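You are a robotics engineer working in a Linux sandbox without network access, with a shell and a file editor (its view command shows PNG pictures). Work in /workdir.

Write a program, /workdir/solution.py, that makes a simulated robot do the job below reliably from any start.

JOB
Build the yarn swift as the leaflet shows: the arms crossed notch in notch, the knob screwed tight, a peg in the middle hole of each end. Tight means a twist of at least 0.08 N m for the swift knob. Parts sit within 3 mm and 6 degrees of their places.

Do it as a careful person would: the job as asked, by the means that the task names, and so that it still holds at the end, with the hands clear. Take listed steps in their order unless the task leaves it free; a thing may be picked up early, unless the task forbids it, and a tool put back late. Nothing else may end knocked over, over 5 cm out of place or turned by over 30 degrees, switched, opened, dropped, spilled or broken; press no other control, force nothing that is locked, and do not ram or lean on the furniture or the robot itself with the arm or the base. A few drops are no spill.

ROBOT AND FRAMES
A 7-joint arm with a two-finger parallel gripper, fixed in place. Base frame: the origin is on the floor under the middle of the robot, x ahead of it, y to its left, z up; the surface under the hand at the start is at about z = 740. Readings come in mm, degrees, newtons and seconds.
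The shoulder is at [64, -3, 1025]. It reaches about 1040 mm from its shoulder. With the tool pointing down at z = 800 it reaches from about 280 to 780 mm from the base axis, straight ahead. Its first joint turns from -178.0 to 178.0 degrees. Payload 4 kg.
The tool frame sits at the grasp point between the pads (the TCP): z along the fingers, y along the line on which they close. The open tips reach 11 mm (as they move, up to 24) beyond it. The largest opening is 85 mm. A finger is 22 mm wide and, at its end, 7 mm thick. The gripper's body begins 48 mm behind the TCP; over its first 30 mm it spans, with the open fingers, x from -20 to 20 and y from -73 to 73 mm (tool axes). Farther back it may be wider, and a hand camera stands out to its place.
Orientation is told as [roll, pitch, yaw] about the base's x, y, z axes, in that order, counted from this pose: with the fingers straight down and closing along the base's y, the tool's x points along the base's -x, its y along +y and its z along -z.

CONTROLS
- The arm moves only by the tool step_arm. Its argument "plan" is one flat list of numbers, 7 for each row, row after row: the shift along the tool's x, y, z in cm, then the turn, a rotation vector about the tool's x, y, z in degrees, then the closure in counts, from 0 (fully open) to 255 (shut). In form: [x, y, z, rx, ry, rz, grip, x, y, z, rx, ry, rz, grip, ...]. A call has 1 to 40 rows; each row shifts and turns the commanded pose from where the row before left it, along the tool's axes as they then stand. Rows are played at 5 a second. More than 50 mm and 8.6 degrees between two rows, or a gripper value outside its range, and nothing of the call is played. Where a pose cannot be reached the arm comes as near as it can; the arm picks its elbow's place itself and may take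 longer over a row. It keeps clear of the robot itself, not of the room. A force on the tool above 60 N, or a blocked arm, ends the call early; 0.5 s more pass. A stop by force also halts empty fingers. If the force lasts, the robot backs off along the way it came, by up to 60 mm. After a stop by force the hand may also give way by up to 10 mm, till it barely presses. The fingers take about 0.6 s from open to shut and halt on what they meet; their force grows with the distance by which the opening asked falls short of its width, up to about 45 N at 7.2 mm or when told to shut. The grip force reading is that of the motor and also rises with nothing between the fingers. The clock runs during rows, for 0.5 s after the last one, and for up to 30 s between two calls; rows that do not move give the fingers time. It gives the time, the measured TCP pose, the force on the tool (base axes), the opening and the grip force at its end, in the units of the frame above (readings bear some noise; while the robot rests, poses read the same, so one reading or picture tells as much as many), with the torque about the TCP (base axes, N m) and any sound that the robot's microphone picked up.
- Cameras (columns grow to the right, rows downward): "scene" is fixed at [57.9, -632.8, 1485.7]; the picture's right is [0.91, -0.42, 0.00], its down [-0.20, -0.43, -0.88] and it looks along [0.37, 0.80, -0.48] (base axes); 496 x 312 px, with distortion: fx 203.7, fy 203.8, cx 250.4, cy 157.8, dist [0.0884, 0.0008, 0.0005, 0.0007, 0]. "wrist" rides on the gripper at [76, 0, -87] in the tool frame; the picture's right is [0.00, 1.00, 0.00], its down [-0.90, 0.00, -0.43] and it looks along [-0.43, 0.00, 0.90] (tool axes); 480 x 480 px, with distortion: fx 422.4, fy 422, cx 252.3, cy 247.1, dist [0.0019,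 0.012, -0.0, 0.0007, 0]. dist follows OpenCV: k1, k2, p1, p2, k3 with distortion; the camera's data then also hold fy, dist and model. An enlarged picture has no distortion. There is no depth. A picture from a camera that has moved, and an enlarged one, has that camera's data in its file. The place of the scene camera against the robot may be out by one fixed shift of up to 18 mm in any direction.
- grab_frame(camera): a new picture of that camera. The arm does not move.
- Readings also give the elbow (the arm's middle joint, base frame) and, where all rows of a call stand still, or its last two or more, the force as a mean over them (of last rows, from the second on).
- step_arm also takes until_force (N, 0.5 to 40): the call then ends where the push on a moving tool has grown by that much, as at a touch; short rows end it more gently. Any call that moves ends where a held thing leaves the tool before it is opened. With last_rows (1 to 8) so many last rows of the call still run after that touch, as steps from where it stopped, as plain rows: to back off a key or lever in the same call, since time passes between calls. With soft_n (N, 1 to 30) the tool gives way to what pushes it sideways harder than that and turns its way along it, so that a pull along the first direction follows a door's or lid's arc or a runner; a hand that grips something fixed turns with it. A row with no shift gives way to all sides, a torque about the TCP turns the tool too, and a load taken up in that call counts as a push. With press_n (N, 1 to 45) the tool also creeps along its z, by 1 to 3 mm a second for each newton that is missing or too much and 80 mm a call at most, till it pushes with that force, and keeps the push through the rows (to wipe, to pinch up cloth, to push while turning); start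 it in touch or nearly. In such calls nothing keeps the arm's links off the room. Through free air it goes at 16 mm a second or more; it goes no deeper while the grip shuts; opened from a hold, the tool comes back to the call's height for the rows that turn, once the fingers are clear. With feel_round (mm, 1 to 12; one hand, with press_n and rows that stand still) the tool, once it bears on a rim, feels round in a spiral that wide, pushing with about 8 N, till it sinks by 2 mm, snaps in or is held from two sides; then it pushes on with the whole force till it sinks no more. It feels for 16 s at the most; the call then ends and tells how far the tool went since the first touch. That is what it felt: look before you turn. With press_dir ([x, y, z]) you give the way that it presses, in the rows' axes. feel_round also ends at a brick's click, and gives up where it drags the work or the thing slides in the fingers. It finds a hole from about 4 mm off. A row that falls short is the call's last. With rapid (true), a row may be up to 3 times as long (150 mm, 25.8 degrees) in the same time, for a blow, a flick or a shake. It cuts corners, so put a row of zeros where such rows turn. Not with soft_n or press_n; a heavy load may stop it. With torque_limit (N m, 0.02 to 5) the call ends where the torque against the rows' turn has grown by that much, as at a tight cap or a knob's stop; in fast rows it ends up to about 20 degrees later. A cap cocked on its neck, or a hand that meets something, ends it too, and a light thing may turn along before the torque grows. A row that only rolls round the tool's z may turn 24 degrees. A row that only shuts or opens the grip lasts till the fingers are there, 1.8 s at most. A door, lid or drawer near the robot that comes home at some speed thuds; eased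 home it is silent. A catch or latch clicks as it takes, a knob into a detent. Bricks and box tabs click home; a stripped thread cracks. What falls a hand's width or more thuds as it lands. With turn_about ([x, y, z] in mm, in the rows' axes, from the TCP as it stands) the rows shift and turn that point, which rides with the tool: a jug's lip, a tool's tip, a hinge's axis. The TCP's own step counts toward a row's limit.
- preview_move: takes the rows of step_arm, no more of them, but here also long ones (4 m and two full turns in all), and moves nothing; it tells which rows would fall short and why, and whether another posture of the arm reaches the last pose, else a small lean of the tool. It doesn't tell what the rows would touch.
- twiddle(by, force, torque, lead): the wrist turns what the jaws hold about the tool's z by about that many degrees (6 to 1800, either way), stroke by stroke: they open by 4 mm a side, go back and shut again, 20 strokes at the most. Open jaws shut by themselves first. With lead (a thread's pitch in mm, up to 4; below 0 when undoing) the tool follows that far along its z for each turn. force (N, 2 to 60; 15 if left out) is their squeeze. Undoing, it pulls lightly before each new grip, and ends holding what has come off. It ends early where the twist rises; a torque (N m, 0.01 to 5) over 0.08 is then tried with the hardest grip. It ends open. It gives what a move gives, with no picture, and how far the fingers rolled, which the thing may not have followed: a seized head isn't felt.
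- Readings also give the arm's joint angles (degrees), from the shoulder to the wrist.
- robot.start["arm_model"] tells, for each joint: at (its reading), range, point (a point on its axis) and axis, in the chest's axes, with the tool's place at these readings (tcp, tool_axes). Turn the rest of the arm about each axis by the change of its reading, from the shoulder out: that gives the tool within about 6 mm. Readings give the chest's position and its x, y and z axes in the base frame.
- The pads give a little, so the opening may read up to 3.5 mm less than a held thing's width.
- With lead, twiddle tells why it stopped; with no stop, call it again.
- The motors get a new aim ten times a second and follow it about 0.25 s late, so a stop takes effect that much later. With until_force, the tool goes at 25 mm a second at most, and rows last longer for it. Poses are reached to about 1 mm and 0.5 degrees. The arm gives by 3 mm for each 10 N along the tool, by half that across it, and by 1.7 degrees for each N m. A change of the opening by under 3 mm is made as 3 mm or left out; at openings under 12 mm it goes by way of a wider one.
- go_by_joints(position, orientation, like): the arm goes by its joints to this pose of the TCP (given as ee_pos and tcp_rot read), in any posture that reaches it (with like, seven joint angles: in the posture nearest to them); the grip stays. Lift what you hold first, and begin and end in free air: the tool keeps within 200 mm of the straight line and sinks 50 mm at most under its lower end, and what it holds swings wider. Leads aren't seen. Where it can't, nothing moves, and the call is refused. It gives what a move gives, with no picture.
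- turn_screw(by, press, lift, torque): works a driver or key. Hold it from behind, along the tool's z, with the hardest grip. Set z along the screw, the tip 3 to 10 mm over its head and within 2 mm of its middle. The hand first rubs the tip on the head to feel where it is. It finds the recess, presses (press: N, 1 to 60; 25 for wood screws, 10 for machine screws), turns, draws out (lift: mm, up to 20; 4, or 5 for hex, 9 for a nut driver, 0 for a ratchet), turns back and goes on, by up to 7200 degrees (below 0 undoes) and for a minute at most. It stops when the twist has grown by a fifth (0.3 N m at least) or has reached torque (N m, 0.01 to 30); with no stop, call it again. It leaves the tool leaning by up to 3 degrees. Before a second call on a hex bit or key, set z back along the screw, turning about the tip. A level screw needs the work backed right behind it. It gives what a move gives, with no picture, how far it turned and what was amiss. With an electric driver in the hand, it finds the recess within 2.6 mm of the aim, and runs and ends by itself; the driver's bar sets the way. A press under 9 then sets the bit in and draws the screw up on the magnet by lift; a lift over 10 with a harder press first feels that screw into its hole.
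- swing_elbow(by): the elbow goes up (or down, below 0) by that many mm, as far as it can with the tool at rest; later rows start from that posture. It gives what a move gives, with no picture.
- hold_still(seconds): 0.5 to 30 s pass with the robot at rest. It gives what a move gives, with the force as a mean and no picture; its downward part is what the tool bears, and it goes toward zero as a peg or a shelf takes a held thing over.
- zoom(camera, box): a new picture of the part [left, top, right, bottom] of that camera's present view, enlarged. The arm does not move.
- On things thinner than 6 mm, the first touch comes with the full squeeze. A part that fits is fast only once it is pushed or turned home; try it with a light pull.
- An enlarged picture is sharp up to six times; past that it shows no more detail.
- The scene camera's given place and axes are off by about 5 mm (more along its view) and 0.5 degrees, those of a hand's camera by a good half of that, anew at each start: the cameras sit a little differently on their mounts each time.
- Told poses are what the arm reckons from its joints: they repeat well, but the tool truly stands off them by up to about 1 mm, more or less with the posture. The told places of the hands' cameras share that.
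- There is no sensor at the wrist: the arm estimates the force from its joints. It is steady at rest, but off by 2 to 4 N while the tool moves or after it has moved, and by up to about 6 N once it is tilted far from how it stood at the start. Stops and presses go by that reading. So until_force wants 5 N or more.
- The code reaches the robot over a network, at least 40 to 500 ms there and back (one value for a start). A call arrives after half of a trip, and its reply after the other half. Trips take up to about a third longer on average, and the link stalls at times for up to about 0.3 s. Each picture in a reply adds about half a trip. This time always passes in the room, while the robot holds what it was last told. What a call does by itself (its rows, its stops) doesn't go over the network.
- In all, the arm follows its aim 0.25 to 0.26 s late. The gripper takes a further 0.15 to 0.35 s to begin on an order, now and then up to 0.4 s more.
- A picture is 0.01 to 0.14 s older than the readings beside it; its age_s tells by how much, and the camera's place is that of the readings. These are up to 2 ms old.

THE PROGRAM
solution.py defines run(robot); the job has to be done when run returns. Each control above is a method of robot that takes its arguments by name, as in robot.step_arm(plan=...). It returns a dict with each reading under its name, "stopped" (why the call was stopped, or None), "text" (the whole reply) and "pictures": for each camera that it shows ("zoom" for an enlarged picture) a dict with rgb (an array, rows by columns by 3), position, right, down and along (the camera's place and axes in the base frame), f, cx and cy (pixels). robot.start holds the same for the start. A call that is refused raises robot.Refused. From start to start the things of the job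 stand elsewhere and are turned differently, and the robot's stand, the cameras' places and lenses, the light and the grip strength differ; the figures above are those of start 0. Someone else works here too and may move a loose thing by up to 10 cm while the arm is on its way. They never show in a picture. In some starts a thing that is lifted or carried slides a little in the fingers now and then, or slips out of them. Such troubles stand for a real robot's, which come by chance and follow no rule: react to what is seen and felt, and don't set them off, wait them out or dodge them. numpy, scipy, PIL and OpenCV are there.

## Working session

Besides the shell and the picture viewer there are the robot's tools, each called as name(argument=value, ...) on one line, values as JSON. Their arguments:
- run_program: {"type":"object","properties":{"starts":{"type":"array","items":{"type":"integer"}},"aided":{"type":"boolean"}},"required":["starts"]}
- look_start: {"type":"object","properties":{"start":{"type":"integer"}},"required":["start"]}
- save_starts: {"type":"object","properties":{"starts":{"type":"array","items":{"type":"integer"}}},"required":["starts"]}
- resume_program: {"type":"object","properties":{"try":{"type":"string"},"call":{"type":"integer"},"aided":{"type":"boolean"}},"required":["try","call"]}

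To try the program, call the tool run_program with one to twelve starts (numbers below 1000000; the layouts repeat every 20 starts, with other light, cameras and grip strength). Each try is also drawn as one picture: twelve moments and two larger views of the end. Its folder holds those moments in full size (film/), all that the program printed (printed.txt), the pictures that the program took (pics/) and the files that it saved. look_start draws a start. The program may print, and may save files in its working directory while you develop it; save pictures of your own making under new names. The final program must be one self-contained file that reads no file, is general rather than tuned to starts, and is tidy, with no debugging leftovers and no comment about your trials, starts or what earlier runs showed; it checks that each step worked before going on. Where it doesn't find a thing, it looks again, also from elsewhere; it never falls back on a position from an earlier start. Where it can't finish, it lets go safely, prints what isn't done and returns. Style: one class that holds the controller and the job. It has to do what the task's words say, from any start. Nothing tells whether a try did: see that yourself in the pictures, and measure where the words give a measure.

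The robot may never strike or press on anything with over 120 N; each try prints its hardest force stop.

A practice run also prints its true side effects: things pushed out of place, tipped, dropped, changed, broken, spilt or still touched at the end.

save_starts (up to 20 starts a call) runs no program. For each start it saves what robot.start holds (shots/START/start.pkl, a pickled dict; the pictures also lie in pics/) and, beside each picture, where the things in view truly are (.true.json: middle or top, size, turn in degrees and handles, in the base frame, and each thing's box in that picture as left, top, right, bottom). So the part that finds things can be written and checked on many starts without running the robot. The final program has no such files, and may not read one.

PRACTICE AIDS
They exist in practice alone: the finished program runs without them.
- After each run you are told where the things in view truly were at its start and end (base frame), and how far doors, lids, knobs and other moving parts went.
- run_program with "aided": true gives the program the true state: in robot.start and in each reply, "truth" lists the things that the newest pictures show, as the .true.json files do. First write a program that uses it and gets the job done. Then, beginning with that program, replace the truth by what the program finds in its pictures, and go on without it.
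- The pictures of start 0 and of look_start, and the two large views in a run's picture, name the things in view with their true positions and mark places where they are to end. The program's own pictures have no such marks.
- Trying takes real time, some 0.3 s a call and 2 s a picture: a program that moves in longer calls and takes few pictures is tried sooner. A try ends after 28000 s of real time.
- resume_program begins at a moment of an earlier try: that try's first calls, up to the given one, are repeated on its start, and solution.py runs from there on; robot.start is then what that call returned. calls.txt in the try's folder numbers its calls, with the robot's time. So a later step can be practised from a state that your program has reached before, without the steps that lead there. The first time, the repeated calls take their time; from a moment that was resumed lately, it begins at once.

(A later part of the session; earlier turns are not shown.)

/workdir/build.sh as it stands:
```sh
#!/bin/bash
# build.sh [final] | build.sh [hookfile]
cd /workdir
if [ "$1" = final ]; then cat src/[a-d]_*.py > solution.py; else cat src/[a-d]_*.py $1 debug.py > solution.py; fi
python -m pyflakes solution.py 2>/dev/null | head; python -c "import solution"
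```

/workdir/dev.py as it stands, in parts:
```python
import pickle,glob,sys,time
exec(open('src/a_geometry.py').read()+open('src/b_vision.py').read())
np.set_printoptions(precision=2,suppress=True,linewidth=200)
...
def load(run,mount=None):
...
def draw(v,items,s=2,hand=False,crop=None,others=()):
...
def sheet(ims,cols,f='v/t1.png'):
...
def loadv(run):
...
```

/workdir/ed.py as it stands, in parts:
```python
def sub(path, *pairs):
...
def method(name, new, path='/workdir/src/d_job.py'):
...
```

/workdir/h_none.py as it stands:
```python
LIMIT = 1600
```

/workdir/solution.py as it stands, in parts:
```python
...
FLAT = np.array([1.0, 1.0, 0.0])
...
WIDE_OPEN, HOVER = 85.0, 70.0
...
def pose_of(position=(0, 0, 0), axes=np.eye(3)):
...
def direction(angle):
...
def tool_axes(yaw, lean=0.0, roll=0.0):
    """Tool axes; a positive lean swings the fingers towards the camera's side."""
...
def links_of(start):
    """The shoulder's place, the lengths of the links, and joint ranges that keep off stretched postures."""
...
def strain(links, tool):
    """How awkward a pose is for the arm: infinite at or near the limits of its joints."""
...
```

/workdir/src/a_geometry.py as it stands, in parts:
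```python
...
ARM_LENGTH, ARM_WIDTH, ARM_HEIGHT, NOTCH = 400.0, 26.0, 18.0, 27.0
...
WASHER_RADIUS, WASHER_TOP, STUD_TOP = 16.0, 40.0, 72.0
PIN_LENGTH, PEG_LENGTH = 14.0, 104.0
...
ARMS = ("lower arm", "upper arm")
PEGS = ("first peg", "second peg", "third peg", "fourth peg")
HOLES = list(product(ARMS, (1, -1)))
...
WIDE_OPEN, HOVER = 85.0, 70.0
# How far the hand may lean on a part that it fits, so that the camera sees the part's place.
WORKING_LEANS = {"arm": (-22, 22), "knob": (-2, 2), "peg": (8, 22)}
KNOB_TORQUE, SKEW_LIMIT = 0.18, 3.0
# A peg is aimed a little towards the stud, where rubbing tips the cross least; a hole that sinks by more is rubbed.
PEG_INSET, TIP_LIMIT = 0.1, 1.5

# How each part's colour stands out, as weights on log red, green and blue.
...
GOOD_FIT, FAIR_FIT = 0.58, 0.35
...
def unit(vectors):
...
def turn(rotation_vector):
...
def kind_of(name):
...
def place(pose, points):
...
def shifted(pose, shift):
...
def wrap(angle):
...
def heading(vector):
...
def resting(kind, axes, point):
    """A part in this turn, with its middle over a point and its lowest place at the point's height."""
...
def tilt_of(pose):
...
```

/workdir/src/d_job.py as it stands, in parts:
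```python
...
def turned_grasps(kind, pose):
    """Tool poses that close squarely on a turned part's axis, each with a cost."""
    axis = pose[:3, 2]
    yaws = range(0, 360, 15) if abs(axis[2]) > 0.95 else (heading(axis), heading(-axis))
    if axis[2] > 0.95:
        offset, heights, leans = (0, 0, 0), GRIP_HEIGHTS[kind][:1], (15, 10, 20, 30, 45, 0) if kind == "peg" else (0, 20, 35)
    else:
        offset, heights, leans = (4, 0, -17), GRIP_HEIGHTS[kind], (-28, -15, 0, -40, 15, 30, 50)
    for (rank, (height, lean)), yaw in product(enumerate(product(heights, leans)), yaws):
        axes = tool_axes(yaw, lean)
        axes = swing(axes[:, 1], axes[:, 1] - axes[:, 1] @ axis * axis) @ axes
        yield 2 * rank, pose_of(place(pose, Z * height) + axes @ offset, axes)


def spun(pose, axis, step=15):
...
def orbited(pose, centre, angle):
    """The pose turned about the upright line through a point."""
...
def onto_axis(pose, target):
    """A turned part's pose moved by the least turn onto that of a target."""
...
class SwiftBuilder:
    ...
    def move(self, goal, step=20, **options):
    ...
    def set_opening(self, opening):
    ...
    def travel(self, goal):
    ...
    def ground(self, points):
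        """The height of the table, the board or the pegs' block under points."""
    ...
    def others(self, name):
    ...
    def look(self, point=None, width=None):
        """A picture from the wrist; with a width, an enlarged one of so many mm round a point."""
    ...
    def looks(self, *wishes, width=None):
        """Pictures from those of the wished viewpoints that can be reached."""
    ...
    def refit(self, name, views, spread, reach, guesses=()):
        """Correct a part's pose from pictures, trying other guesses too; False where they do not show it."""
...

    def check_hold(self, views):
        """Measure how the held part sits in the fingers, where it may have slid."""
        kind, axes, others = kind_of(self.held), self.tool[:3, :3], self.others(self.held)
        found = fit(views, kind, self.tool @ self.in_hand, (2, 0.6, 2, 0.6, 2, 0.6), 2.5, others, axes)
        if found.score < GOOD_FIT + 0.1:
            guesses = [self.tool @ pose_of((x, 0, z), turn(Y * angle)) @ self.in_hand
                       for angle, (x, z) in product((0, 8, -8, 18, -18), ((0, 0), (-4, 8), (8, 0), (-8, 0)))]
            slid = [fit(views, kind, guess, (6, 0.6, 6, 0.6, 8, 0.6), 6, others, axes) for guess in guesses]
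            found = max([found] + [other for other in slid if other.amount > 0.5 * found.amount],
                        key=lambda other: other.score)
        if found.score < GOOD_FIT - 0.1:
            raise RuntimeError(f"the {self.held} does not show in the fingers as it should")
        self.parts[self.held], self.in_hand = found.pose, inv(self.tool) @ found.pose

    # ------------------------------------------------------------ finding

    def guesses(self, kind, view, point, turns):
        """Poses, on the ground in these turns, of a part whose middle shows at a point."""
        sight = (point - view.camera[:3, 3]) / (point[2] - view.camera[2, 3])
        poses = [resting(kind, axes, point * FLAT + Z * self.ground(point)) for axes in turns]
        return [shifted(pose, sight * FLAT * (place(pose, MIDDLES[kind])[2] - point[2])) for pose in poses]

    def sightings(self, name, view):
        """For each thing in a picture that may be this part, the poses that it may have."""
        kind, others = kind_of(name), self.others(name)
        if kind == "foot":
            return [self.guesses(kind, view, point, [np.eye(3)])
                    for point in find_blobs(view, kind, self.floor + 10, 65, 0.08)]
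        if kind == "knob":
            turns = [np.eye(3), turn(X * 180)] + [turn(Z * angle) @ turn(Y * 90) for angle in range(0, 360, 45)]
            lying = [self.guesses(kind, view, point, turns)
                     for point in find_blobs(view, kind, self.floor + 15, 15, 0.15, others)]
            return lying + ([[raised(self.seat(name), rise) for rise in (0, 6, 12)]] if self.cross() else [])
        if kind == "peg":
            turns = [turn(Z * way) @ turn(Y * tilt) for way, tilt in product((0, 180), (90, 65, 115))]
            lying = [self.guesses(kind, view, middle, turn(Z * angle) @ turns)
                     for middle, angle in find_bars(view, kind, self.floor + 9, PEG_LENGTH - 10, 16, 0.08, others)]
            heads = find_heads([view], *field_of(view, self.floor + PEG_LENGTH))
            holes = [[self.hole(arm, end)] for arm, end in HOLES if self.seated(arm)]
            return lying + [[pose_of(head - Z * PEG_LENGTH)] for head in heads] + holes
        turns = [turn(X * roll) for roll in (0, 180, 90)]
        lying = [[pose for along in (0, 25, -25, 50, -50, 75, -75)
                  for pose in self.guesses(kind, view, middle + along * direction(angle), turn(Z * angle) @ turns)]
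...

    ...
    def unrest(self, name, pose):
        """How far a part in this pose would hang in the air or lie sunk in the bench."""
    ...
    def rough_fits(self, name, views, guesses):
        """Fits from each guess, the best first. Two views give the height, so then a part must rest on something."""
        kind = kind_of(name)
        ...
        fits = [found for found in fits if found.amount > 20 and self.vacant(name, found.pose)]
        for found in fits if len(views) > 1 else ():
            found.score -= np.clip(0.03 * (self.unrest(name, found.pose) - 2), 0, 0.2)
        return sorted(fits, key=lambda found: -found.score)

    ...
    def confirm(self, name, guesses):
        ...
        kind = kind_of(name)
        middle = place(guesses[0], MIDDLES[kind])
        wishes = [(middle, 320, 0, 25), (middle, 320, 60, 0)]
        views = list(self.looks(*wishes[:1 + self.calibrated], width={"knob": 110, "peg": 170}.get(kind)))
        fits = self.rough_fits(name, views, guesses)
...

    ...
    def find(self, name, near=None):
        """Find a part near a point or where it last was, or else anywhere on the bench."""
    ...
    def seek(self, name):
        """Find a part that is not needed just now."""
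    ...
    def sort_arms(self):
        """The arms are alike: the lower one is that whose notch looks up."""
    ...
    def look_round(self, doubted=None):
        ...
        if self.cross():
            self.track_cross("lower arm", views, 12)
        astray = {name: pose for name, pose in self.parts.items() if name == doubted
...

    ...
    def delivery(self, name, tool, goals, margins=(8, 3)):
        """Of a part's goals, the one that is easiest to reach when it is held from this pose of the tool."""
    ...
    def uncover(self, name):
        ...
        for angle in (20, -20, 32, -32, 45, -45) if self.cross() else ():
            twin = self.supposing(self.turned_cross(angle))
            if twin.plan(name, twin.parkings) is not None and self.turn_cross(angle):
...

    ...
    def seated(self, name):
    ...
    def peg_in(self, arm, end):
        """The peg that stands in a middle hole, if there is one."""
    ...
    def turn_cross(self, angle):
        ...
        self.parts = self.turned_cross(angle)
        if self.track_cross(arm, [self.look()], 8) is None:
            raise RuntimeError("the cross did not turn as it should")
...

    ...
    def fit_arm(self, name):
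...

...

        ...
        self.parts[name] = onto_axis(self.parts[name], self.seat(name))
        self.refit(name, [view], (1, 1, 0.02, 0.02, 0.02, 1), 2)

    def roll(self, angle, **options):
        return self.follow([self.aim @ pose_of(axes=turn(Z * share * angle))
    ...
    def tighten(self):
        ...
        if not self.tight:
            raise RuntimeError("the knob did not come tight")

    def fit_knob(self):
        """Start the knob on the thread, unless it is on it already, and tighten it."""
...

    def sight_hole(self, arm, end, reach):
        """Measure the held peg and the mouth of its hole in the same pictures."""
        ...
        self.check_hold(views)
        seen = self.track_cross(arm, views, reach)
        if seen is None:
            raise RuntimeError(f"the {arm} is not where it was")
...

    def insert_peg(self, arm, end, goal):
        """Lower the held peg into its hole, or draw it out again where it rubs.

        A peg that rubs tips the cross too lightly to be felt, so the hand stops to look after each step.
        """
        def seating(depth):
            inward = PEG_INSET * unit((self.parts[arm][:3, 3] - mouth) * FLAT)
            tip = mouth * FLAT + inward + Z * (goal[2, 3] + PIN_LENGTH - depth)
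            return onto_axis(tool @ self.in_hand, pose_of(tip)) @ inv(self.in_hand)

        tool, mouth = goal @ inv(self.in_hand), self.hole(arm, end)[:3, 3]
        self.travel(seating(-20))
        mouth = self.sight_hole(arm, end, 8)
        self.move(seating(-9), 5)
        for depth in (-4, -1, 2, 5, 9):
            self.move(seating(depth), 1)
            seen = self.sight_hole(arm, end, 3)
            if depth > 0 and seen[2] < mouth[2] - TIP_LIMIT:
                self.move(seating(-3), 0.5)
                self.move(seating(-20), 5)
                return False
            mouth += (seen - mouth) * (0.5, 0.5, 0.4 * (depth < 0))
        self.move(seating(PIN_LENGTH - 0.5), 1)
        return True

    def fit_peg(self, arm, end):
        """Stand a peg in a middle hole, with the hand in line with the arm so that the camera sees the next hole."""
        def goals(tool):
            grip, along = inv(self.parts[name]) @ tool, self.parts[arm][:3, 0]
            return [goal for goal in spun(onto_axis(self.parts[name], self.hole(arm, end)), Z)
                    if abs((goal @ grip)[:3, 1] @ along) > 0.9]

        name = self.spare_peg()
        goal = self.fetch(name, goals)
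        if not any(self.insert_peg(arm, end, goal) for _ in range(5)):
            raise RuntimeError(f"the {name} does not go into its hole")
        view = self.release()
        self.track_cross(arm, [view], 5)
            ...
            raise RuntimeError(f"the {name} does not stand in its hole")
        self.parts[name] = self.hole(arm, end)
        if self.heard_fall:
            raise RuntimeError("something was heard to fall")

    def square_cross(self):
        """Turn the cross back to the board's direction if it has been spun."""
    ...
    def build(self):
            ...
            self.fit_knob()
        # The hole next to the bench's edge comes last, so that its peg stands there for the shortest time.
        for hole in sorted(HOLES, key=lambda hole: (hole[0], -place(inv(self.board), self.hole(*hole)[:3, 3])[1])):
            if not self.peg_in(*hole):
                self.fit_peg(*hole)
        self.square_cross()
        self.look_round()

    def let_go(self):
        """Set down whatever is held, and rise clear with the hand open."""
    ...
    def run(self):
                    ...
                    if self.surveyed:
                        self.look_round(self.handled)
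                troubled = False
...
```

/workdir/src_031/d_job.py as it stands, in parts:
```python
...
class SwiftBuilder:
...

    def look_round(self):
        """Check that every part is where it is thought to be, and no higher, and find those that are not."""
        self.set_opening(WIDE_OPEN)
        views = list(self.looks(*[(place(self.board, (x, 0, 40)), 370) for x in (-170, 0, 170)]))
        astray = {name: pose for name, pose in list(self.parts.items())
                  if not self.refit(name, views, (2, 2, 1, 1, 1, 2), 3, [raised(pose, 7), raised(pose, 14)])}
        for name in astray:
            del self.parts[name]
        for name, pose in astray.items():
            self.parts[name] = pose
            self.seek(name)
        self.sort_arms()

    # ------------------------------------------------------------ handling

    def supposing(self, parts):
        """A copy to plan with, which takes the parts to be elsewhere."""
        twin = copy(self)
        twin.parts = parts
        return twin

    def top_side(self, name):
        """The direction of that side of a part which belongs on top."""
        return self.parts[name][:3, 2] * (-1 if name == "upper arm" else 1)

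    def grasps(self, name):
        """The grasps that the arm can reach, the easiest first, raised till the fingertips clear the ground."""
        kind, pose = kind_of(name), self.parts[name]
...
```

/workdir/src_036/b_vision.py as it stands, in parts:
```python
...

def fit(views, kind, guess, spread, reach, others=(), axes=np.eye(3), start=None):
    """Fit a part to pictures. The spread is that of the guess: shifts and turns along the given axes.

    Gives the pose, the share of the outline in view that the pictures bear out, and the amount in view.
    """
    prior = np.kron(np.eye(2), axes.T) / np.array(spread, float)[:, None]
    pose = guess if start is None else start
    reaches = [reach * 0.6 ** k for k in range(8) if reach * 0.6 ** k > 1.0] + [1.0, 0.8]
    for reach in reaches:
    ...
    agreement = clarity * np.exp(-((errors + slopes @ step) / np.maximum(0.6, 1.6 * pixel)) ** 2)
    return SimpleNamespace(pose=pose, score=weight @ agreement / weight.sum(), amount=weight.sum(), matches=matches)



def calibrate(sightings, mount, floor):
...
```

View /workdir/v/t1.png

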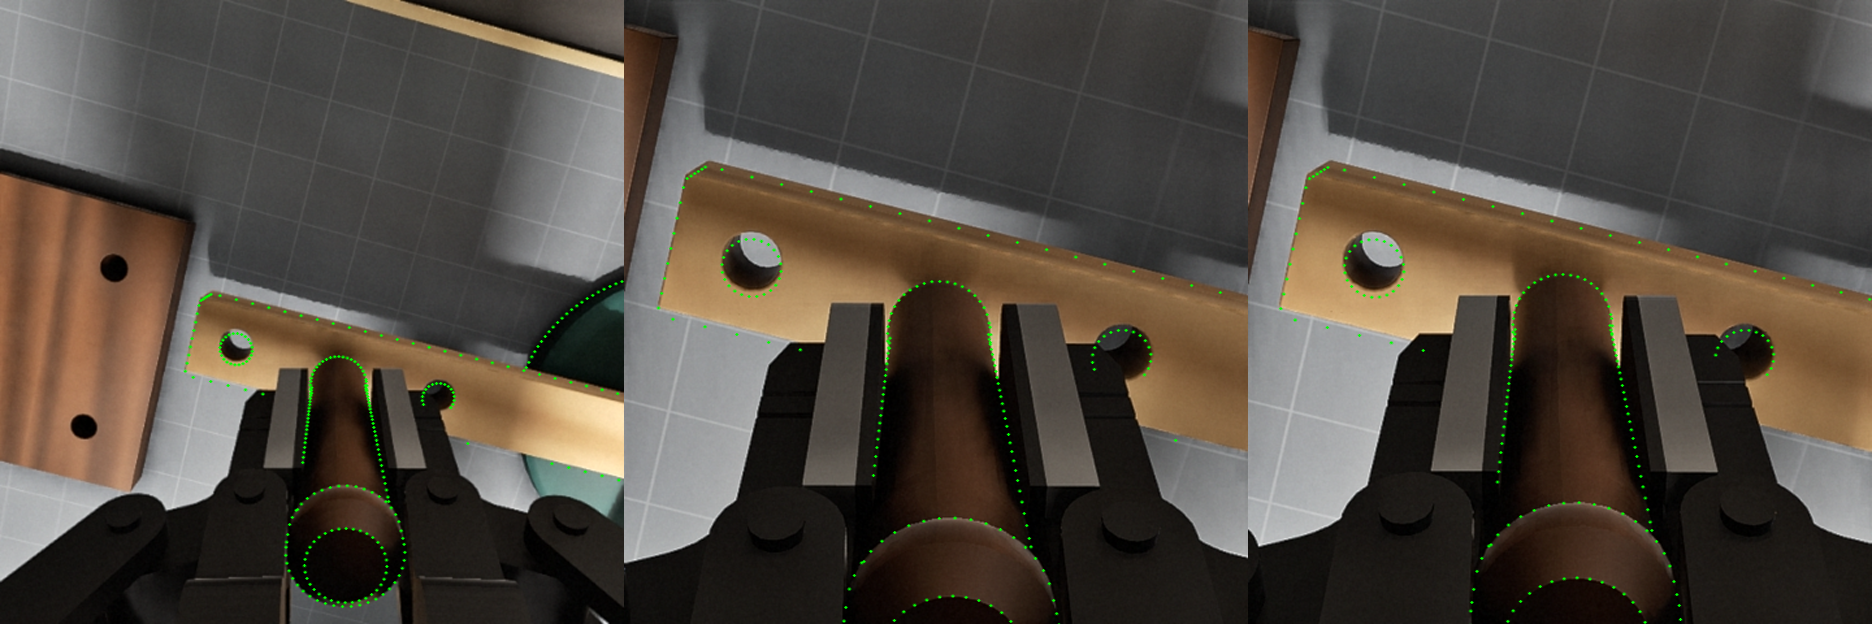

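```bash
cd /workdir && awk '$1>=812 && $1<=836' runs/037_start8/log.txt | grep -v "check_hold\|sight_hole" | cut -c1-170; cat > t6.py <<'E'
from dev import *
V=loadv('037_start8')
ids=[i for i,v in enumerate(V) if 814<v.clock<838 and i%2==0]
print(ids,[V[i].clock for i in ids])
for i in ids: print([(t['name'][6:],t['centre'],t['yaw'],t['tilt']) for t in V[i].truth if t['name'] in('swift arm','swift peg') and t['centre'][2]!=802])
sheet([draw(V[i],[],s=1) for i in ids[:4]],4)
E
python t6.py
```

```text
 812.8   LOOK 57 <373.9 457.9 880.2|-120.1 15.2 0.1> 
 812.8   LOOK 58 <373.9 457.9 880.2|-120.1 15.2 0.1> 115
 812.8     in hand [-18.68   0.04  69.65] [ 14.93  -0.02 -55.32] sc 0.85 w 16.3 err [ 0.   0.  -0.9] tilt 0 yaw -61.0
 812.8    PEG rel r -0.91 t 0.06 z 1.54 mouth z -0.09 sc 0.81 [0, 0]
 812.8  ## [(845.0, 0)]
 816.2   LOOK 59 <373.9 458.5 877.0|-120.1 15.2 0.1> 
 816.2   LOOK 60 <373.9 458.5 877.0|-120.1 15.2 0.1> 115
 816.2     in hand [-18.68   0.03  69.64] [ 14.93  -0.02 -55.32] sc 0.81 w 16.3 err [ 0.   0.6 -0.1] tilt 0 yaw -61.0
 816.2    PEG rel r -0.53 t -0.25 z -1.89 mouth z 0.16 sc 0.76 [0, 0]
 816.2  ## [(845.0, 0)]
 819.1   LOOK 61 <373.5 458.3 874.9|-120.2 14.6 -0.3> 
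 819.1   LOOK 62 <373.5 458.3 874.9|-120.2 14.6 -0.3> 115
 819.1     in hand [-16.2    0.16  70.19] [ 15.31   0.11 -55.22] sc 0.72 w 16.3 err [ 2.1  2.7 -0.1] tilt 5 yaw -65.0
 819.1    PEG rel r 0.56 t -6.42 z -3.82 mouth z 0.07 sc 0.82 [0, 0]
 819.1  ## []
 822.9   LOOK 63 <369.9 454.4 874.4|-120.2 15.6 0.0> 
 822.9   LOOK 64 <369.9 454.4 874.4|-120.2 15.6 0.0> 115
 822.9     in hand [-16.1    0.24  70.05] [ 15.32   0.04 -55.21] sc 0.71 w 16.3 err [ 1.8  3.1 -0.4] tilt 3 yaw -65.0
 822.9    PEG rel r 0.38 t -6.53 z -3.79 mouth z -0.25 sc 0.81 [0, 0]
 822.9  ## []
 828.8  insert_peg off x 0.9
 832.8   LOOK 65 <367.4 452.1 883.1|-120.7 15.5 0.3> 
 832.8   LOOK 66 <367.4 452.1 883.1|-120.7 15.5 0.3> 115
 832.8     in hand [-22.38  -0.29  68.46] [ 18.74   0.33 -54.15] sc 0.63 w 16.3 err [0.5 0.  0. ] tilt 4 yaw -65.0
 832.8    PEG rel r -0.65 t -0.73 z 4.35 mouth z 0.16 sc 0.84 [0, 0]
 832.8  ## []
[60, 62, 64, 66, 68] [816.2, 819.1, 822.9, 832.8, 837.4]
[('arm', [480.0, 353.0, 798.0], -45.0, 0), ('arm', [480.0, 353.0, 798.0], 45.0, 180), ('peg', [374.0, 458.0, 857.0], -61.0, 0), ('peg', [587.0, 248.0, 845.0], -104.0, 0)]
[('arm', [480.0, 353.0, 798.0], -43.0, 0), ('arm', [480.0, 353.0, 798.0], 49.0, 180), ('peg', [373.0, 458.0, 855.0], -65.0, 5), ('peg', [548.0, 200.0, 757.0], -6.0, 90)]
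[('arm', [480.0, 353.0, 798.0], -41.0, 0), ('arm', [480.0, 353.0, 798.0], 51.0, 180), ('peg', [370.0, 454.0, 855.0], -65.0, 3), ('peg', [548.0, 200.0, 757.0], -6.0, 90)]
[('arm', [480.0, 353.0, 798.0], -40.0, 0), ('arm', [480.0, 353.0, 798.0], 50.0, 180), ('peg', [367.0, 452.0, 863.0], -65.0, 4), ('peg', [548.0, 200.0, 757.0], -6.0, 90)]
[('arm', [480.0, 353.0, 798.0], -40.0, 0), ('arm', [480.0, 353.0, 798.0], 50.0, 180), ('peg', [366.0, 452.0, 860.0], -65.0, 0), ('peg', [548.0, 200.0, 757.0], -6.0, 90)]
```

View /workdir/v/t1.png

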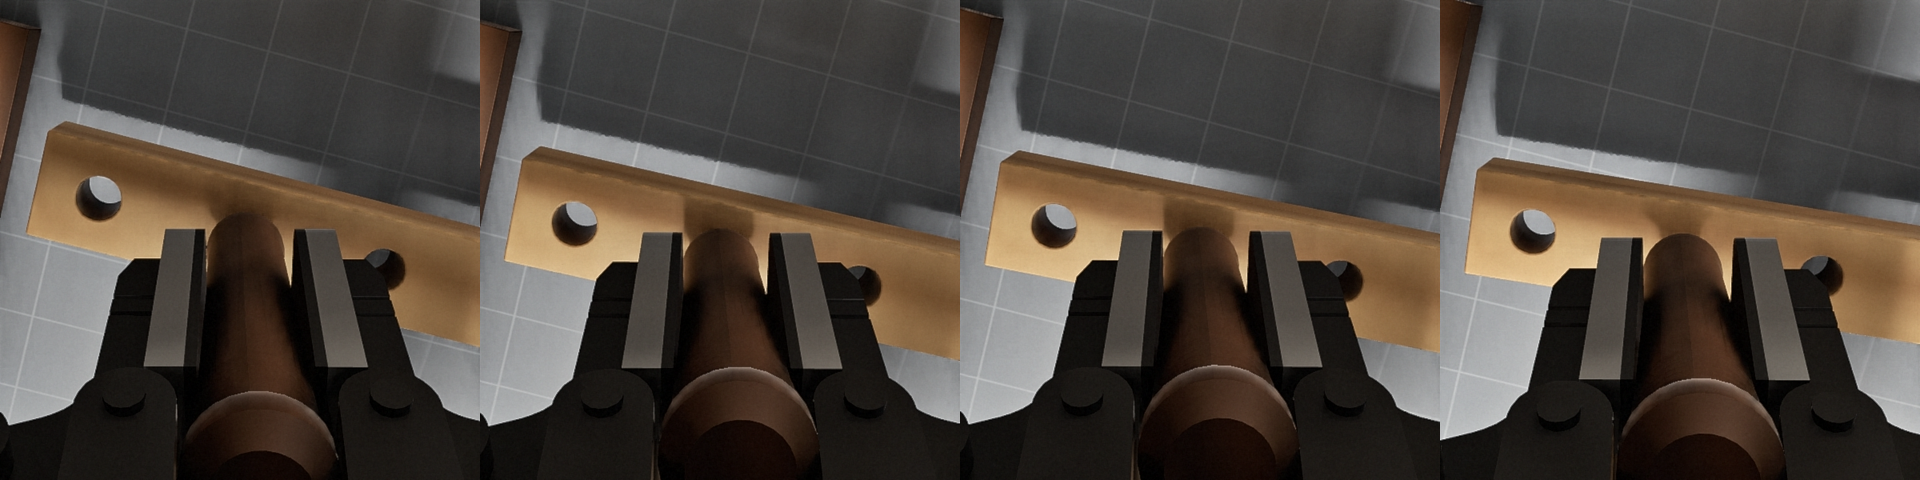

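```bash
cd /workdir && sed -n 600,692p runs/036_start3/log.txt | grep -v "rough.* 1 0" | cut -c1-170; tail -3 runs/036_start3/printed.txt; cat > t6.py <<'E'
from dev import *
V=loadv('036_start3')
print([(t['name'],t['centre']) for t in V[-1].truth if 'foot' in t['name'] or 'knob' in t['name']])
E
python t6.py
```

```text
 747.1     rough first peg 2 0.60 0.39 [413.82 349.22 793.65] ax [-0.23  0.21 57.3 ] h -13.4
 747.1      = True sc 0.60 n 257 [413.83 349.22 793.64] ax [-0.23  0.21 57.3 ] h -13.6 err [ 0.6 -0.6  0.6] tilt 0 yaw -107.0
 747.1   find third peg
 751.8    LOOK 119 <539.1 505.3 1088.1|-133.5 36.8 0.0> 
 751.8    confirm third peg .
 757.3     LOOK 120 <550.5 494.1 994.7|-134.9 25.1 0.1> 170
 760.9     LOOK 121 <577.1 489.9 995.2|-75.0 23.8 -0.3> 170
 760.9     rough third peg 2 0.64 0.61 0.55 0.47 [536.34 475.27 772.46] ax [36.94 42.9   8.84] h 54.3
 760.9     rough third peg 2 0.63 0.59 [536.32 475.17 772.66] ax [37.01 43.04  7.83] h 54.8
 760.9      = True sc 0.63 n 300 [536.34 475.27 772.46] ax [36.94 42.9   8.84] h 54.3 err [ -5.1  -6.8 -34.5] tilt 90 yaw -41.0
 760.9   find upper arm
 765.5    LOOK 122 <495.8 440.6 1101.3|-134.7 24.9 0.0> 
 765.5    confirm upper arm .
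 778.9     LOOK 123 <495.1 439.7 1010.5|-134.7 24.9 0.0> 
 782.7     LOOK 124 <508.9 478.1 1011.7|-75.0 12.3 -0.1> 
 782.7     rough upper arm 2 0.74 0.74 0.74 0.21 [515.   458.8  798.35] ax [ 0.29 -0.63 57.3 ] h 47.2
 782.7     rough upper arm 2 0.76 0.76 0.75 0.74 [519.82 458.41 793.83] ax [-41.97  38.94   2.36] h 47.1
 782.7      = True sc 0.76 n 68 [519.82 458.41 793.83] ax [-41.97  38.94   2.36] h 47.1 err [ 4.8 -0.6 -4.2] tilt 0 yaw 139.0
 782.7  fit_arm upper arm
 782.7   take upper arm .
 782.7    grasp upper arm .
 782.7     plan upper arm .
 782.7      = False
 782.7    park upper arm
 782.7     grasp upper arm .
 782.7      plan upper arm .
 782.7        = .
 790.7      LOOK 125 <486.7 421.4 889.0|-132.7 0.1 -2.2> 
 790.7      refit upper arm . . 4
 790.7        = True sc 0.60 n 29 [519.37 458.83 793.84] ax [-41.87  39.05   2.36] h 47.0 err [ 4.4 -0.2 -4.2] tilt 0 yaw 139.0
 790.7      feel_to <486.0 421.5 824.7|-133.0 0.1 -2.4>
 794.3        = True [ 0.01  0.68  0.19 -0.12 -0.11 -0.19] F [0.1, 0.1, 0.6]
 794.3      LOOK 126 <486.0 422.2 824.9|-133.2 0.1 -2.2> 
 794.3      refit upper arm . . 4
 794.3        = False sc 0.53 n 18 [519.37 458.83 793.84] ax [-41.87  39.05   2.36] h 47.0 err [ 4.4 -0.2 -4.2] tilt 0 yaw 139.0
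 797.4      find upper arm
 800.6       LOOK 127 <499.3 439.7 1101.5|-135.2 24.8 -0.1> 
 800.6       confirm upper arm .
 813.8        LOOK 128 <497.4 437.8 1007.0|-135.2 25.1 -0.1> 
 817.6        LOOK 129 <512.1 475.9 1007.6|-75.1 12.1 0.2> 
 817.6        rough upper arm 2 0.62 [521.1  459.58 794.64] ax [-41.96  39.01   0.5 ] h 47.1
 817.6        rough upper arm 2 0.73 0.73 0.66 0.61 [515.18 459.1  798.69] ax [  0.05   0.29 -57.3 ] h 47.1
 817.6         = True sc 0.73 n 182 [515.18 459.1  798.69] ax [  0.05   0.29 -57.3 ] h 47.1 err [0.2 0.1 0.7] tilt 180 yaw 47.0
 817.6      plan upper arm .
 817.6        = .
 823.6      LOOK 130 <488.5 429.4 887.5|-132.8 20.5 -0.4> 
 823.6      refit upper arm . . 4
 823.6        = True sc 0.96 n 54 [515.07 459.16 798.73] ax [  0.04   0.27 -57.3 ] h 47.1 err [0.1 0.2 0.7] tilt 180 yaw 47.0
 823.6      feel_to <487.8 429.8 823.2|-132.9 20.2 -0.2>
 827.1        = True [ 0.78 -0.09 -0.11 -0.02  0.31  0.27] F [-0.4, -1.1, 1.0]
 827.1      LOOK 131 <488.6 429.7 823.1|-132.7 20.0 -0.4> 
 827.1      refit upper arm . . 4
 827.1        = True sc 0.97 n 18 [515.11 459.14 798.71] ax [  0.04   0.28 -57.3 ] h 47.1 err [0.1 0.1 0.7] tilt 180 yaw 47.0
 827.1      settle <487.9 429.7 817.2|-132.9 20.2 -0.2> .
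 829.3        = None [-0.3   0.07  0.22 -0.33 -0.16  0.08] F [0.2, -0.1, 2.2]
 831.0       = True
 831.0     lift
 831.0      feel_to <487.8 429.8 842.3|-132.8 20.2 -0.0>
 832.3       STOP stopped in row 4: the force on the tool changed by as much as was asked None [487.9, 429.0, 819.4] [-0.1, -0.9, -1.3] 
 833.5       STOP stopped in row 3: the force on the tool changed by as much as was asked None [487.2, 429.4, 821.5] [-1.0, -1.4, -0.7] 
 834.9       STOP stopped in row 4: the force on the tool changed by as much as was asked thud [488.3, 430.0, 828.1] [1.6, -1.0, 0.3] 
 836.0       STOP stopped in row 3: the held thing left the tool None [487.9, 429.7, 841.0] [1.0, -1.2, 1.7] 
 836.0      !! feel_to RuntimeError('the upper arm slipped out of the fingers') 
 836.0  let_go
 837.4   unwind
 839.5    STOP  thud, thud [487.7, 429.1, 979.7] [-0.8, -1.2, 1.5] 
 842.7  look_round upper arm
 845.9   LOOK 132 <379.6 555.3 1049.9|-120.0 24.6 0.1> 
 848.9   LOOK 133 <494.5 440.0 1050.9|-134.7 24.6 0.0> 
Going on, though the foot is nowhere to be seen.
Going on, though the lower arm is nowhere to be seen.
CRASH
[('swift knob', [514.0, 460.0, 822.0]), ('swift foot', [514.0, 460.0, 785.0])]
```

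```bash
cd /workdir && ./build.sh final && cat > t7.py <<'E'
import pickle,json
from solution import *
np.set_printoptions(precision=1,suppress=True,linewidth=200)
for k in range(20):
    st=pickle.load(open('shots/%d/start.pkl'%k,'rb')); L=links_of(st)
    T=json.load(open('shots/%d/pics/000_scene.true.json'%k)); T=T if isinstance(T,list) else T.get('things',T)
    foot=np.array([t for t in T if t['name']=='swift foot'][0]['centre'])*FLAT
    row=[]
    for h in (-45,135,45,-135):
        best=[]
        for skew in (-5,0,5):
            p=foot+150*direction(h+skew)+Z*(793+72)
            c=[max(strain(L,pose_of(p+Z*r,tool_axes(h+skew+s,15))) for r in (0,HOVER)) for s in (90,-90)]
            best.append(min(c))
        row.append('%4.0f %4.1f'%(norm((p-L.shoulder)*FLAT),max(best)))
    print(k,L.shoulder,' | '.join(row))
E
python t7.py
```

```text
Traceback (most recent call last):
  File "/workdir/t7.py", line 7, in <module>
    foot=np.array([t for t in T if t['name']=='swift foot'][0]['centre'])*FLAT
                  ~~~~~~~~~~~~~~~~~~~~~~~~~~~~~~~~~~~~~~~~~^^^
IndexError: list index out of range
```

```bash
cd /workdir && python - <<'E'
from ed import *
sub('t7.py',"T=json.load(open('shots/%d/pics/000_scene.true.json'%k)); T=T if isinstance(T,list) else T.get('things',T)",
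"T=sum([(lambda T:T if isinstance(T,list) else T.get('things',T))(json.load(open('shots/%d/pics/000_%s.true.json'%(k,c)))) for c in ('scene','wrist')],[])\n    if not [t for t in T if t['name']=='swift foot']: T=[dict(name='swift foot',centre=np.array([t for t in T if 'board' in t['name']][0]['centre'])+[25,25,0])]")
E
python t7.py
```

```text
0 [  59.9    0.1 1024.8]  702  1.5 |  586  1.2 |  769  inf |  495  2.1
1 [  59.9    0.1 1024.9]  612  1.4 |  536  1.3 |  701  inf |  412  2.4
2 [  60.1   -0.1 1024.6]  640  1.2 |  592  1.2 |  746  inf |  451  2.2
3 [  60.1    0.3 1025. ]  675  1.1 |  651  1.1 |  796  inf |  497  2.1
4 [  60.1    0.1 1024.6]  634  1.4 |  533  1.3 |  709  inf |  428  2.4Traceback (most recent call last):
  File "/workdir/t7.py", line 7, in <module>
    if not [t for t in T if t['name']=='swift foot']: T=[dict(name='swift foot',centre=np.array([t for t in T if 'board' in t['name']][0]['centre'])+[25,25,0])]
                                                                                                ~~~~~~~~~~~~~~~~~~~~~~~~~~~~~~~~~~~~~~^^^
IndexError: list index out of range
```

```bash
cd /workdir && python - <<'E'
from ed import *
A='src/a_geometry.py'; B='src/b_vision.py'
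sub(A,'''# A peg is aimed a little towards the stud, where rubbing tips the cross least; a hole that sinks by more is rubbed.
PEG_INSET, TIP_LIMIT = 0.1, 1.5
''','''# A peg that rubs on the stud's side of its hole wedges, so it is aimed a little outward. It goes in by these depths.
PEG_OUTSET, PEG_DEPTHS = 0.12, (-4, -1, 1, 2.5, 4.5, 7.5, 10.5, 13)
# How far a hole may sink before its peg counts as rubbing, and how far the arms can turn against each other.
TIP_LIMIT, NOTCH_PLAY = 1.0, 2.0
''','"peg": (8, 22)','"peg": (8, 32)')
sub(B,'''def fit(views, kind, guess, spread, reach, others=(), axes=np.eye(3), start=None):
    """Fit a part to pictures. The spread is that of the guess: shifts and turns along the given axes.
''','''def fit(views, kind, guess, spread, reach, others=(), frame=None):
    """Fit a part to pictures. The spread is that of the guess: shifts and turns in a frame, by default at the part.
''','''    prior = np.kron(np.eye(2), axes.T) / np.array(spread, float)[:, None]
    pose = guess if start is None else start
''','''    frame, pose, lever = pose_of(guess[:3, 3]) if frame is None else frame, guess, np.eye(6)
    lever[:3, 3:] = np.radians(np.cross(np.eye(3), frame[:3, 3] - guess[:3, 3])).T
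    prior = np.kron(np.eye(2), frame[:3, :3].T) @ lever / np.array(spread, float)[:, None]
''','''amount=weight.sum(), matches=matches)


''','''amount=weight.sum(), matches=matches)

''')
sub(J,'(15, 10, 20, 30, 45, 0) if kind','(15, 20, 25, 30, 10, 45, 0) if kind')
method('check_hold','''
    def check_hold(self, views):
        """Measure how the held part sits in the fingers, where it may have slid or swung."""
        def best(slides, spread, reach):
            guesses = [self.tool @ pose_of((x, 0, z), turn(Y * angle)) @ self.in_hand for angle, (x, z) in slides]
            fits = [fit(views, kind_of(self.held), guess, spread, reach, self.others(self.held), self.tool)
                    for guess in guesses]
            return max((found for found in fits if found.amount >= 0.5 * fits[0].amount),
                       key=lambda found: found.score + 0.03 * (found is fits[0]))

        found = best(product((0, 4, -4), [(0, 0)]), (1.5, 0.5, 1.5, 0.6, 2, 0.6), 2.5)
        if found.score < GOOD_FIT + 0.1:
            slid = best(product((0, 8, -8, 18, -18), ((0, 0), (-4, 8), (8, 0), (-8, 0))), (6, 0.6, 6, 0.6, 8, 0.6), 6)
            found = max(found, slid, key=lambda found: found.score)
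        if found.score < GOOD_FIT - 0.1:
            raise RuntimeError(f"the {self.held} does not show in the fingers as it should")
        self.parts[self.held], self.in_hand = found.pose, inv(self.tool) @ found.pose
''')
method('cross','''
    def cross(self, arms=ARMS):
        """The parts that turn round the stud: the arms that are on it, with their pegs."""
        return [name for arm in arms if self.seated(arm) for name in (arm, self.peg_in(arm, 1), self.peg_in(arm, -1))
                if name]
''')
method('turned_cross','''
    def turned_cross(self, *angles):
        """Where all the parts would be with the cross turned by an angle, or by one for each arm."""
        turned = {name: orbited(self.parts[name], self.parts["foot"][:3, 3], angle)
                  for arm, angle in zip(ARMS, 2 * angles) for name in self.cross([arm])}
        return {**self.parts, **turned}
''')
method('track_cross','''
    def track_cross(self, arm, views, reach, turns=(0,)):
        """Follow the turn of the cross by one of its arms. Gives that arm as seen, tipped or not; None if it is not."""
        pose = self.parts[arm]
        found = max((fit(views, "arm", orbited(pose, pose[:3, 3], angle), (1, 1, 0.05, 1.5, 1.5, 3), reach, self.others(arm))
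                     for angle in turns), key=lambda found: found.score * (found.amount > 12))
        if found.score < GOOD_FIT or found.amount <= 12:
            return None
        lags = [wrap(4 * (heading(found.pose[:3, 0]) - heading(self.parts.get(name, pose)[:3, 0]))) / 4 for name in ARMS]
        self.parts = self.turned_cross(*[lag - (name != arm) * np.clip(lag, -NOTCH_PLAY, NOTCH_PLAY)
                                         for name, lag in zip(ARMS, lags)])
        return found.pose
''')
method('look_round','''
    def look_round(self):
        """Check that every part is where it is thought to be; find those that are not, and one whose handling failed."""
        def in_place(name):
            pose, spread = self.parts[name], (1, 1, 0.3, 0.3, 0.3, 0.3)
            return name != self.handled and fit(views, kind_of(name), pose, spread, 2, self.others(name)).score > GOOD_FIT

        self.set_opening(WIDE_OPEN)
        self.heard_fall = False
        views = list(self.looks(*[(place(self.board, (x, 0, 40)), 370) for x in (-170, 0, 170)]))
        stack, foot = self.cross() + ["knob"] * self.tight, self.parts["foot"]
        if not self.refit("foot", views, (3, 3, 0.02, 0.02, 0.02, 0.01), 5):
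            self.find("foot")
        self.parts.update({name: shifted(self.parts[name], (self.parts["foot"] - foot)[:3, 3] * FLAT) for name in stack})
        sure = ["foot"] + ["knob", *ARMS] * self.tight
        for arm in filter(self.seated, ARMS):
            searches = (self.track_cross(arm, views, 8, turns) for turns in ((0, 3, -3), range(-42, 43, 4)))
            if any(seen is not None for seen in searches) and arm != self.handled:
                sure.append(arm)
        astray = {name: self.parts[name] for name in self.parts if name not in sure and not in_place(name)}
        self.parts = {name: pose for name, pose in self.parts.items() if name not in astray}
        for name in sorted(astray, key=lambda name: name in PEGS):
            self.parts[name] = astray[name]
            self.seek(name)
        self.handled = None
        self.sort_arms()
''')
sub(J,'self.look_round(self.handled)','self.look_round()',
'''        self.refit(name, [view], (1, 1, 0.02, 0.02, 0.02, 1), 2)
''','''        self.refit(name, [view], (1, 1, 0.02, 0.02, 0.02, 1), 2)
        self.handled = None
''',
'''            raise RuntimeError("the knob did not come tight")
''','''            raise RuntimeError("the knob did not come tight")
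        self.handled = None
''',
'''        self.parts[name] = self.hole(arm, end)
        if self.heard_fall''','''        self.parts[name], self.handled = self.hole(arm, end), None
        if self.heard_fall''',
'''        if not any(self.insert_peg(arm, end, goal) for _ in range(5)):
            raise RuntimeError(f"the {name} does not go into its hole")
''','''        self.insert_peg(arm, end, goal)
''',
'''        """Stand a peg in a middle hole, with the hand in line with the arm so that the camera sees the next hole."""
        def goals(tool):
            grip, along = inv(self.parts[name]) @ tool, self.parts[arm][:3, 0]
            return [goal for goal in spun(onto_axis(self.parts[name], self.hole(arm, end)), Z)
                    if abs((goal @ grip)[:3, 1] @ along) > 0.9]
''','''        """Stand a peg in a middle hole. The camera sees best with the hand across the arm, next best in line with it."""
        def goals(tool):
            upright = onto_axis(self.parts[name], self.hole(arm, end))
            angle = heading(self.parts[arm][:3, 0]) - heading((upright @ inv(self.parts[name]) @ tool)[:3, 1])
            ways = spun(orbited(upright, upright[:3, 3], angle), Z, 90)
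            return ways[::2] if self.delivery(name, tool, ways[::2]) is not None else ways[1::2]
''',
'''    def sight_hole(self, arm, end, reach):''','''    def sight_hole(self, arm, end, reach, turns=(0,)):''',
'''        seen = self.track_cross(arm, views, reach)
        if seen is None:''','''        seen = self.track_cross(arm, views, reach, turns)
        if seen is None:''',
'''        # The hole next to the bench's edge comes last, so that its peg stands there for the shortest time.
        for hole in sorted(HOLES, key=lambda hole: (hole[0], -place(inv(self.board), self.hole(*hole)[:3, 3])[1])):
''','''        self.square_cross()
        # The far hole, which is the hardest to see, comes first; that next to the bench's edge comes last.
        for hole in sorted(HOLES, key=lambda hole: -place(inv(self.board), self.hole(*hole)[:3, 3])[1]):
''',
'''        if self.track_cross(arm, [self.look()], 8) is None:''','''        if self.track_cross(arm, [self.look()], 8, (0, 4, -4)) is None:''',
'''        wishes = [(middle, 320, 0, 25), (middle, 320, 60, 0)]
''','''        far = norm((middle - self.links.shoulder) * FLAT) > 0.65 * self.links.lengths[:2].sum()
        wishes = [(middle, 320, 0, 25), (middle, 320, 30, 50) if far else (middle, 320, 60, 0)]
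''',
'''        for found in fits if len(views) > 1 else ():
            found.score -= np.clip(0.03 * (self.unrest(name, found.pose) - 2), 0, 0.2)
''','''        for found in fits:
            found.score += 0.06 * np.log(found.amount / max(other.amount for other in fits))
            if len(views) > 1:
                found.score -= np.clip(0.03 * (self.unrest(name, found.pose) - 2), 0, 0.2)
''',
'''        """Fits from each guess, the best first. Two views give the height, so then a part must rest on something."""''',
'''        """Fits from each guess, the best first. More outline counts for more; in two views a part must rest on something."""''',
'''    def guesses(self, kind, view, point, turns):
        """Poses, on the ground in these turns, of a part whose middle shows at a point."""
        sight = (point - view.camera[:3, 3]) / (point[2] - view.camera[2, 3])
        poses = [resting(kind, axes, point * FLAT + Z * self.ground(point)) for axes in turns]
''','''    def guesses(self, kind, view, point, turns, height=0):
        """Poses, in these turns and at a height over the ground, of a part whose middle shows at a point."""
        sight = (point - view.camera[:3, 3]) / (point[2] - view.camera[2, 3])
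        poses = [resting(kind, axes, point * FLAT + Z * (self.ground(point) + height)) for axes in turns]
''',
'''            lying = [self.guesses(kind, view, middle, turn(Z * angle) @ turns)
                     for middle''','''            lying = [self.guesses(kind, view, middle, turn(Z * angle) @ turns)
                     + self.guesses(kind, view, middle, turn(Z * angle) @ turns[::3], WASHER_TOP + ARM_HEIGHT)
                     for middle''')
method('insert_peg','''
    def insert_peg(self, arm, end, goal):
        """Lower the held peg into its hole, and back it off where it rubs.

        A peg that rubs tips the cross too lightly to be felt, so the hand stops to look after each step.
        """
        def seating(depth):
            outward = PEG_OUTSET * unit((mouth - self.parts[arm][:3, 3]) * FLAT)
            tip = mouth * FLAT + outward + Z * (goal[2, 3] + PIN_LENGTH - depth)
            return onto_axis(tool @ self.in_hand, pose_of(tip)) @ inv(self.in_hand)

        tool, mouth, stage = goal @ inv(self.in_hand), self.hole(arm, end)[:3, 3], 0
        self.travel(seating(-20))
        mouth = self.sight_hole(arm, end, 8, (0, 3, -3))
        self.move(seating(-9), 5)
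        for _ in range(5 * len(PEG_DEPTHS)):
            depth = PEG_DEPTHS[stage]
            self.move(seating(depth), 1)
            seen = self.sight_hole(arm, end, 3, (0, 1.5, -1.5))
            if depth > 0 and seen[2] < mouth[2] - TIP_LIMIT:
                stage -= 2
            elif depth == PEG_DEPTHS[-1]:
                return
            else:
                mouth += (seen - mouth) * (0.6, 0.6, 0.4 * (depth < 0))
                stage += 1
        self.move(seating(-20), 1)
        raise RuntimeError(f"the {self.held} does not go into its hole")
''')
E
grep -n "axes)\|start=" src/d_job.py | grep "fit(" ; ./build.sh final
cat > t6.py <<'E'
from dev import *
import solution as S
V=loadv('037_start8')
b=object.__new__(S.SwiftBuilder)
for i in (59,61,63,65,67,69):
    v=V[i]; b.parts=dict(v.parts); b.held=v.held; b.in_hand=V[59].in_hand; b.tool=v.tool
    t=time.time(); b.check_hold([V[i],V[i+1]]); p=b.parts[b.held]
    print(i,b.in_hand[:3,3],b.in_hand[:3,2]*57.3,place(p,Z*52),tilt_of(p),[(t['centre'],t['tilt']) for t in v.truth if t['name']=='swift peg' and t['centre'][2]>850],time.time()-t)
E
python t6.py
```

```text
59 [-18.68   0.03  69.64] [ 14.94  -0.02 -55.32] [374.01 458.61 856.9 ] 0.15011030003756215 [([374.0, 459.0, 857.0], 0)] 0.12055110931396484
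61 [-22.68  -0.34  68.54] [ 18.83   0.4  -54.12] [373.17 457.9  854.69] 4.634399275772603 [([373.0, 458.0, 855.0], 5)] 0.11516213417053223
63 [-22.58  -0.34  68.48] [ 18.81   0.38 -54.12] [369.86 454.31 854.27] 3.5847125488965554 [([370.0, 454.0, 855.0], 3)] 0.1154637336730957
65 [-22.39  -0.3   68.51] [ 18.72   0.34 -54.16] [367.47 452.01 862.99] 3.56575926284074 [([367.0, 452.0, 863.0], 4)] 0.11708569526672363
67 [-22.46  -0.27  68.45] [ 18.77   0.29 -54.14] [366.44 451.95 859.57] 0.20973279143856124 [([366.0, 452.0, 860.0], 0)] 0.11810803413391113
69 [-22.62  -0.21  68.42] [ 18.86   0.24 -54.11] [365.   451.34 856.35] 0.18526715691475057 [([365.0, 451.0, 857.0], 0)] 0.11778020858764648
```

```bash
cd /workdir && rm -rf runs/*/pics && ./build.sh h_none.py && cat > an_peg2.py <<'E'
import sys,re,glob
for f in sorted(sum([glob.glob('runs/%s*/log.txt'%a) for a in sys.argv[1:]],[])):
    new=False
    for l in open(f):
        if re.match(r'\s*[\d.]+ +insert_peg',l):
            print(); print(f[5:17].split('/')[0],l.split()[0],l.split()[2][0],'%2s'%l.split()[4],end=' '); new=True
        m=re.search(r'LOOK \d+ <.*\|(\S+) (\S+)',l)
        if m and new: print('%4.0f %2.0f'%(float(m[1]),float(m[2])),end=''); new=False; first=True
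        m=re.search(r'PEG rel r (\S+) t (\S+) z (\S+) mouth z (\S+) sc \S+ (.*)',l)
        if m and float(m[3])<2.5: print('|%2.0f %4.1f %4.1f %4.1f%s'%(-float(m[3]),float(m[1]),float(m[2]),float(m[4]),'!'*int(max(eval(m[5]) or [0]))),end='')
print()
E
```

```text
(no output)
```

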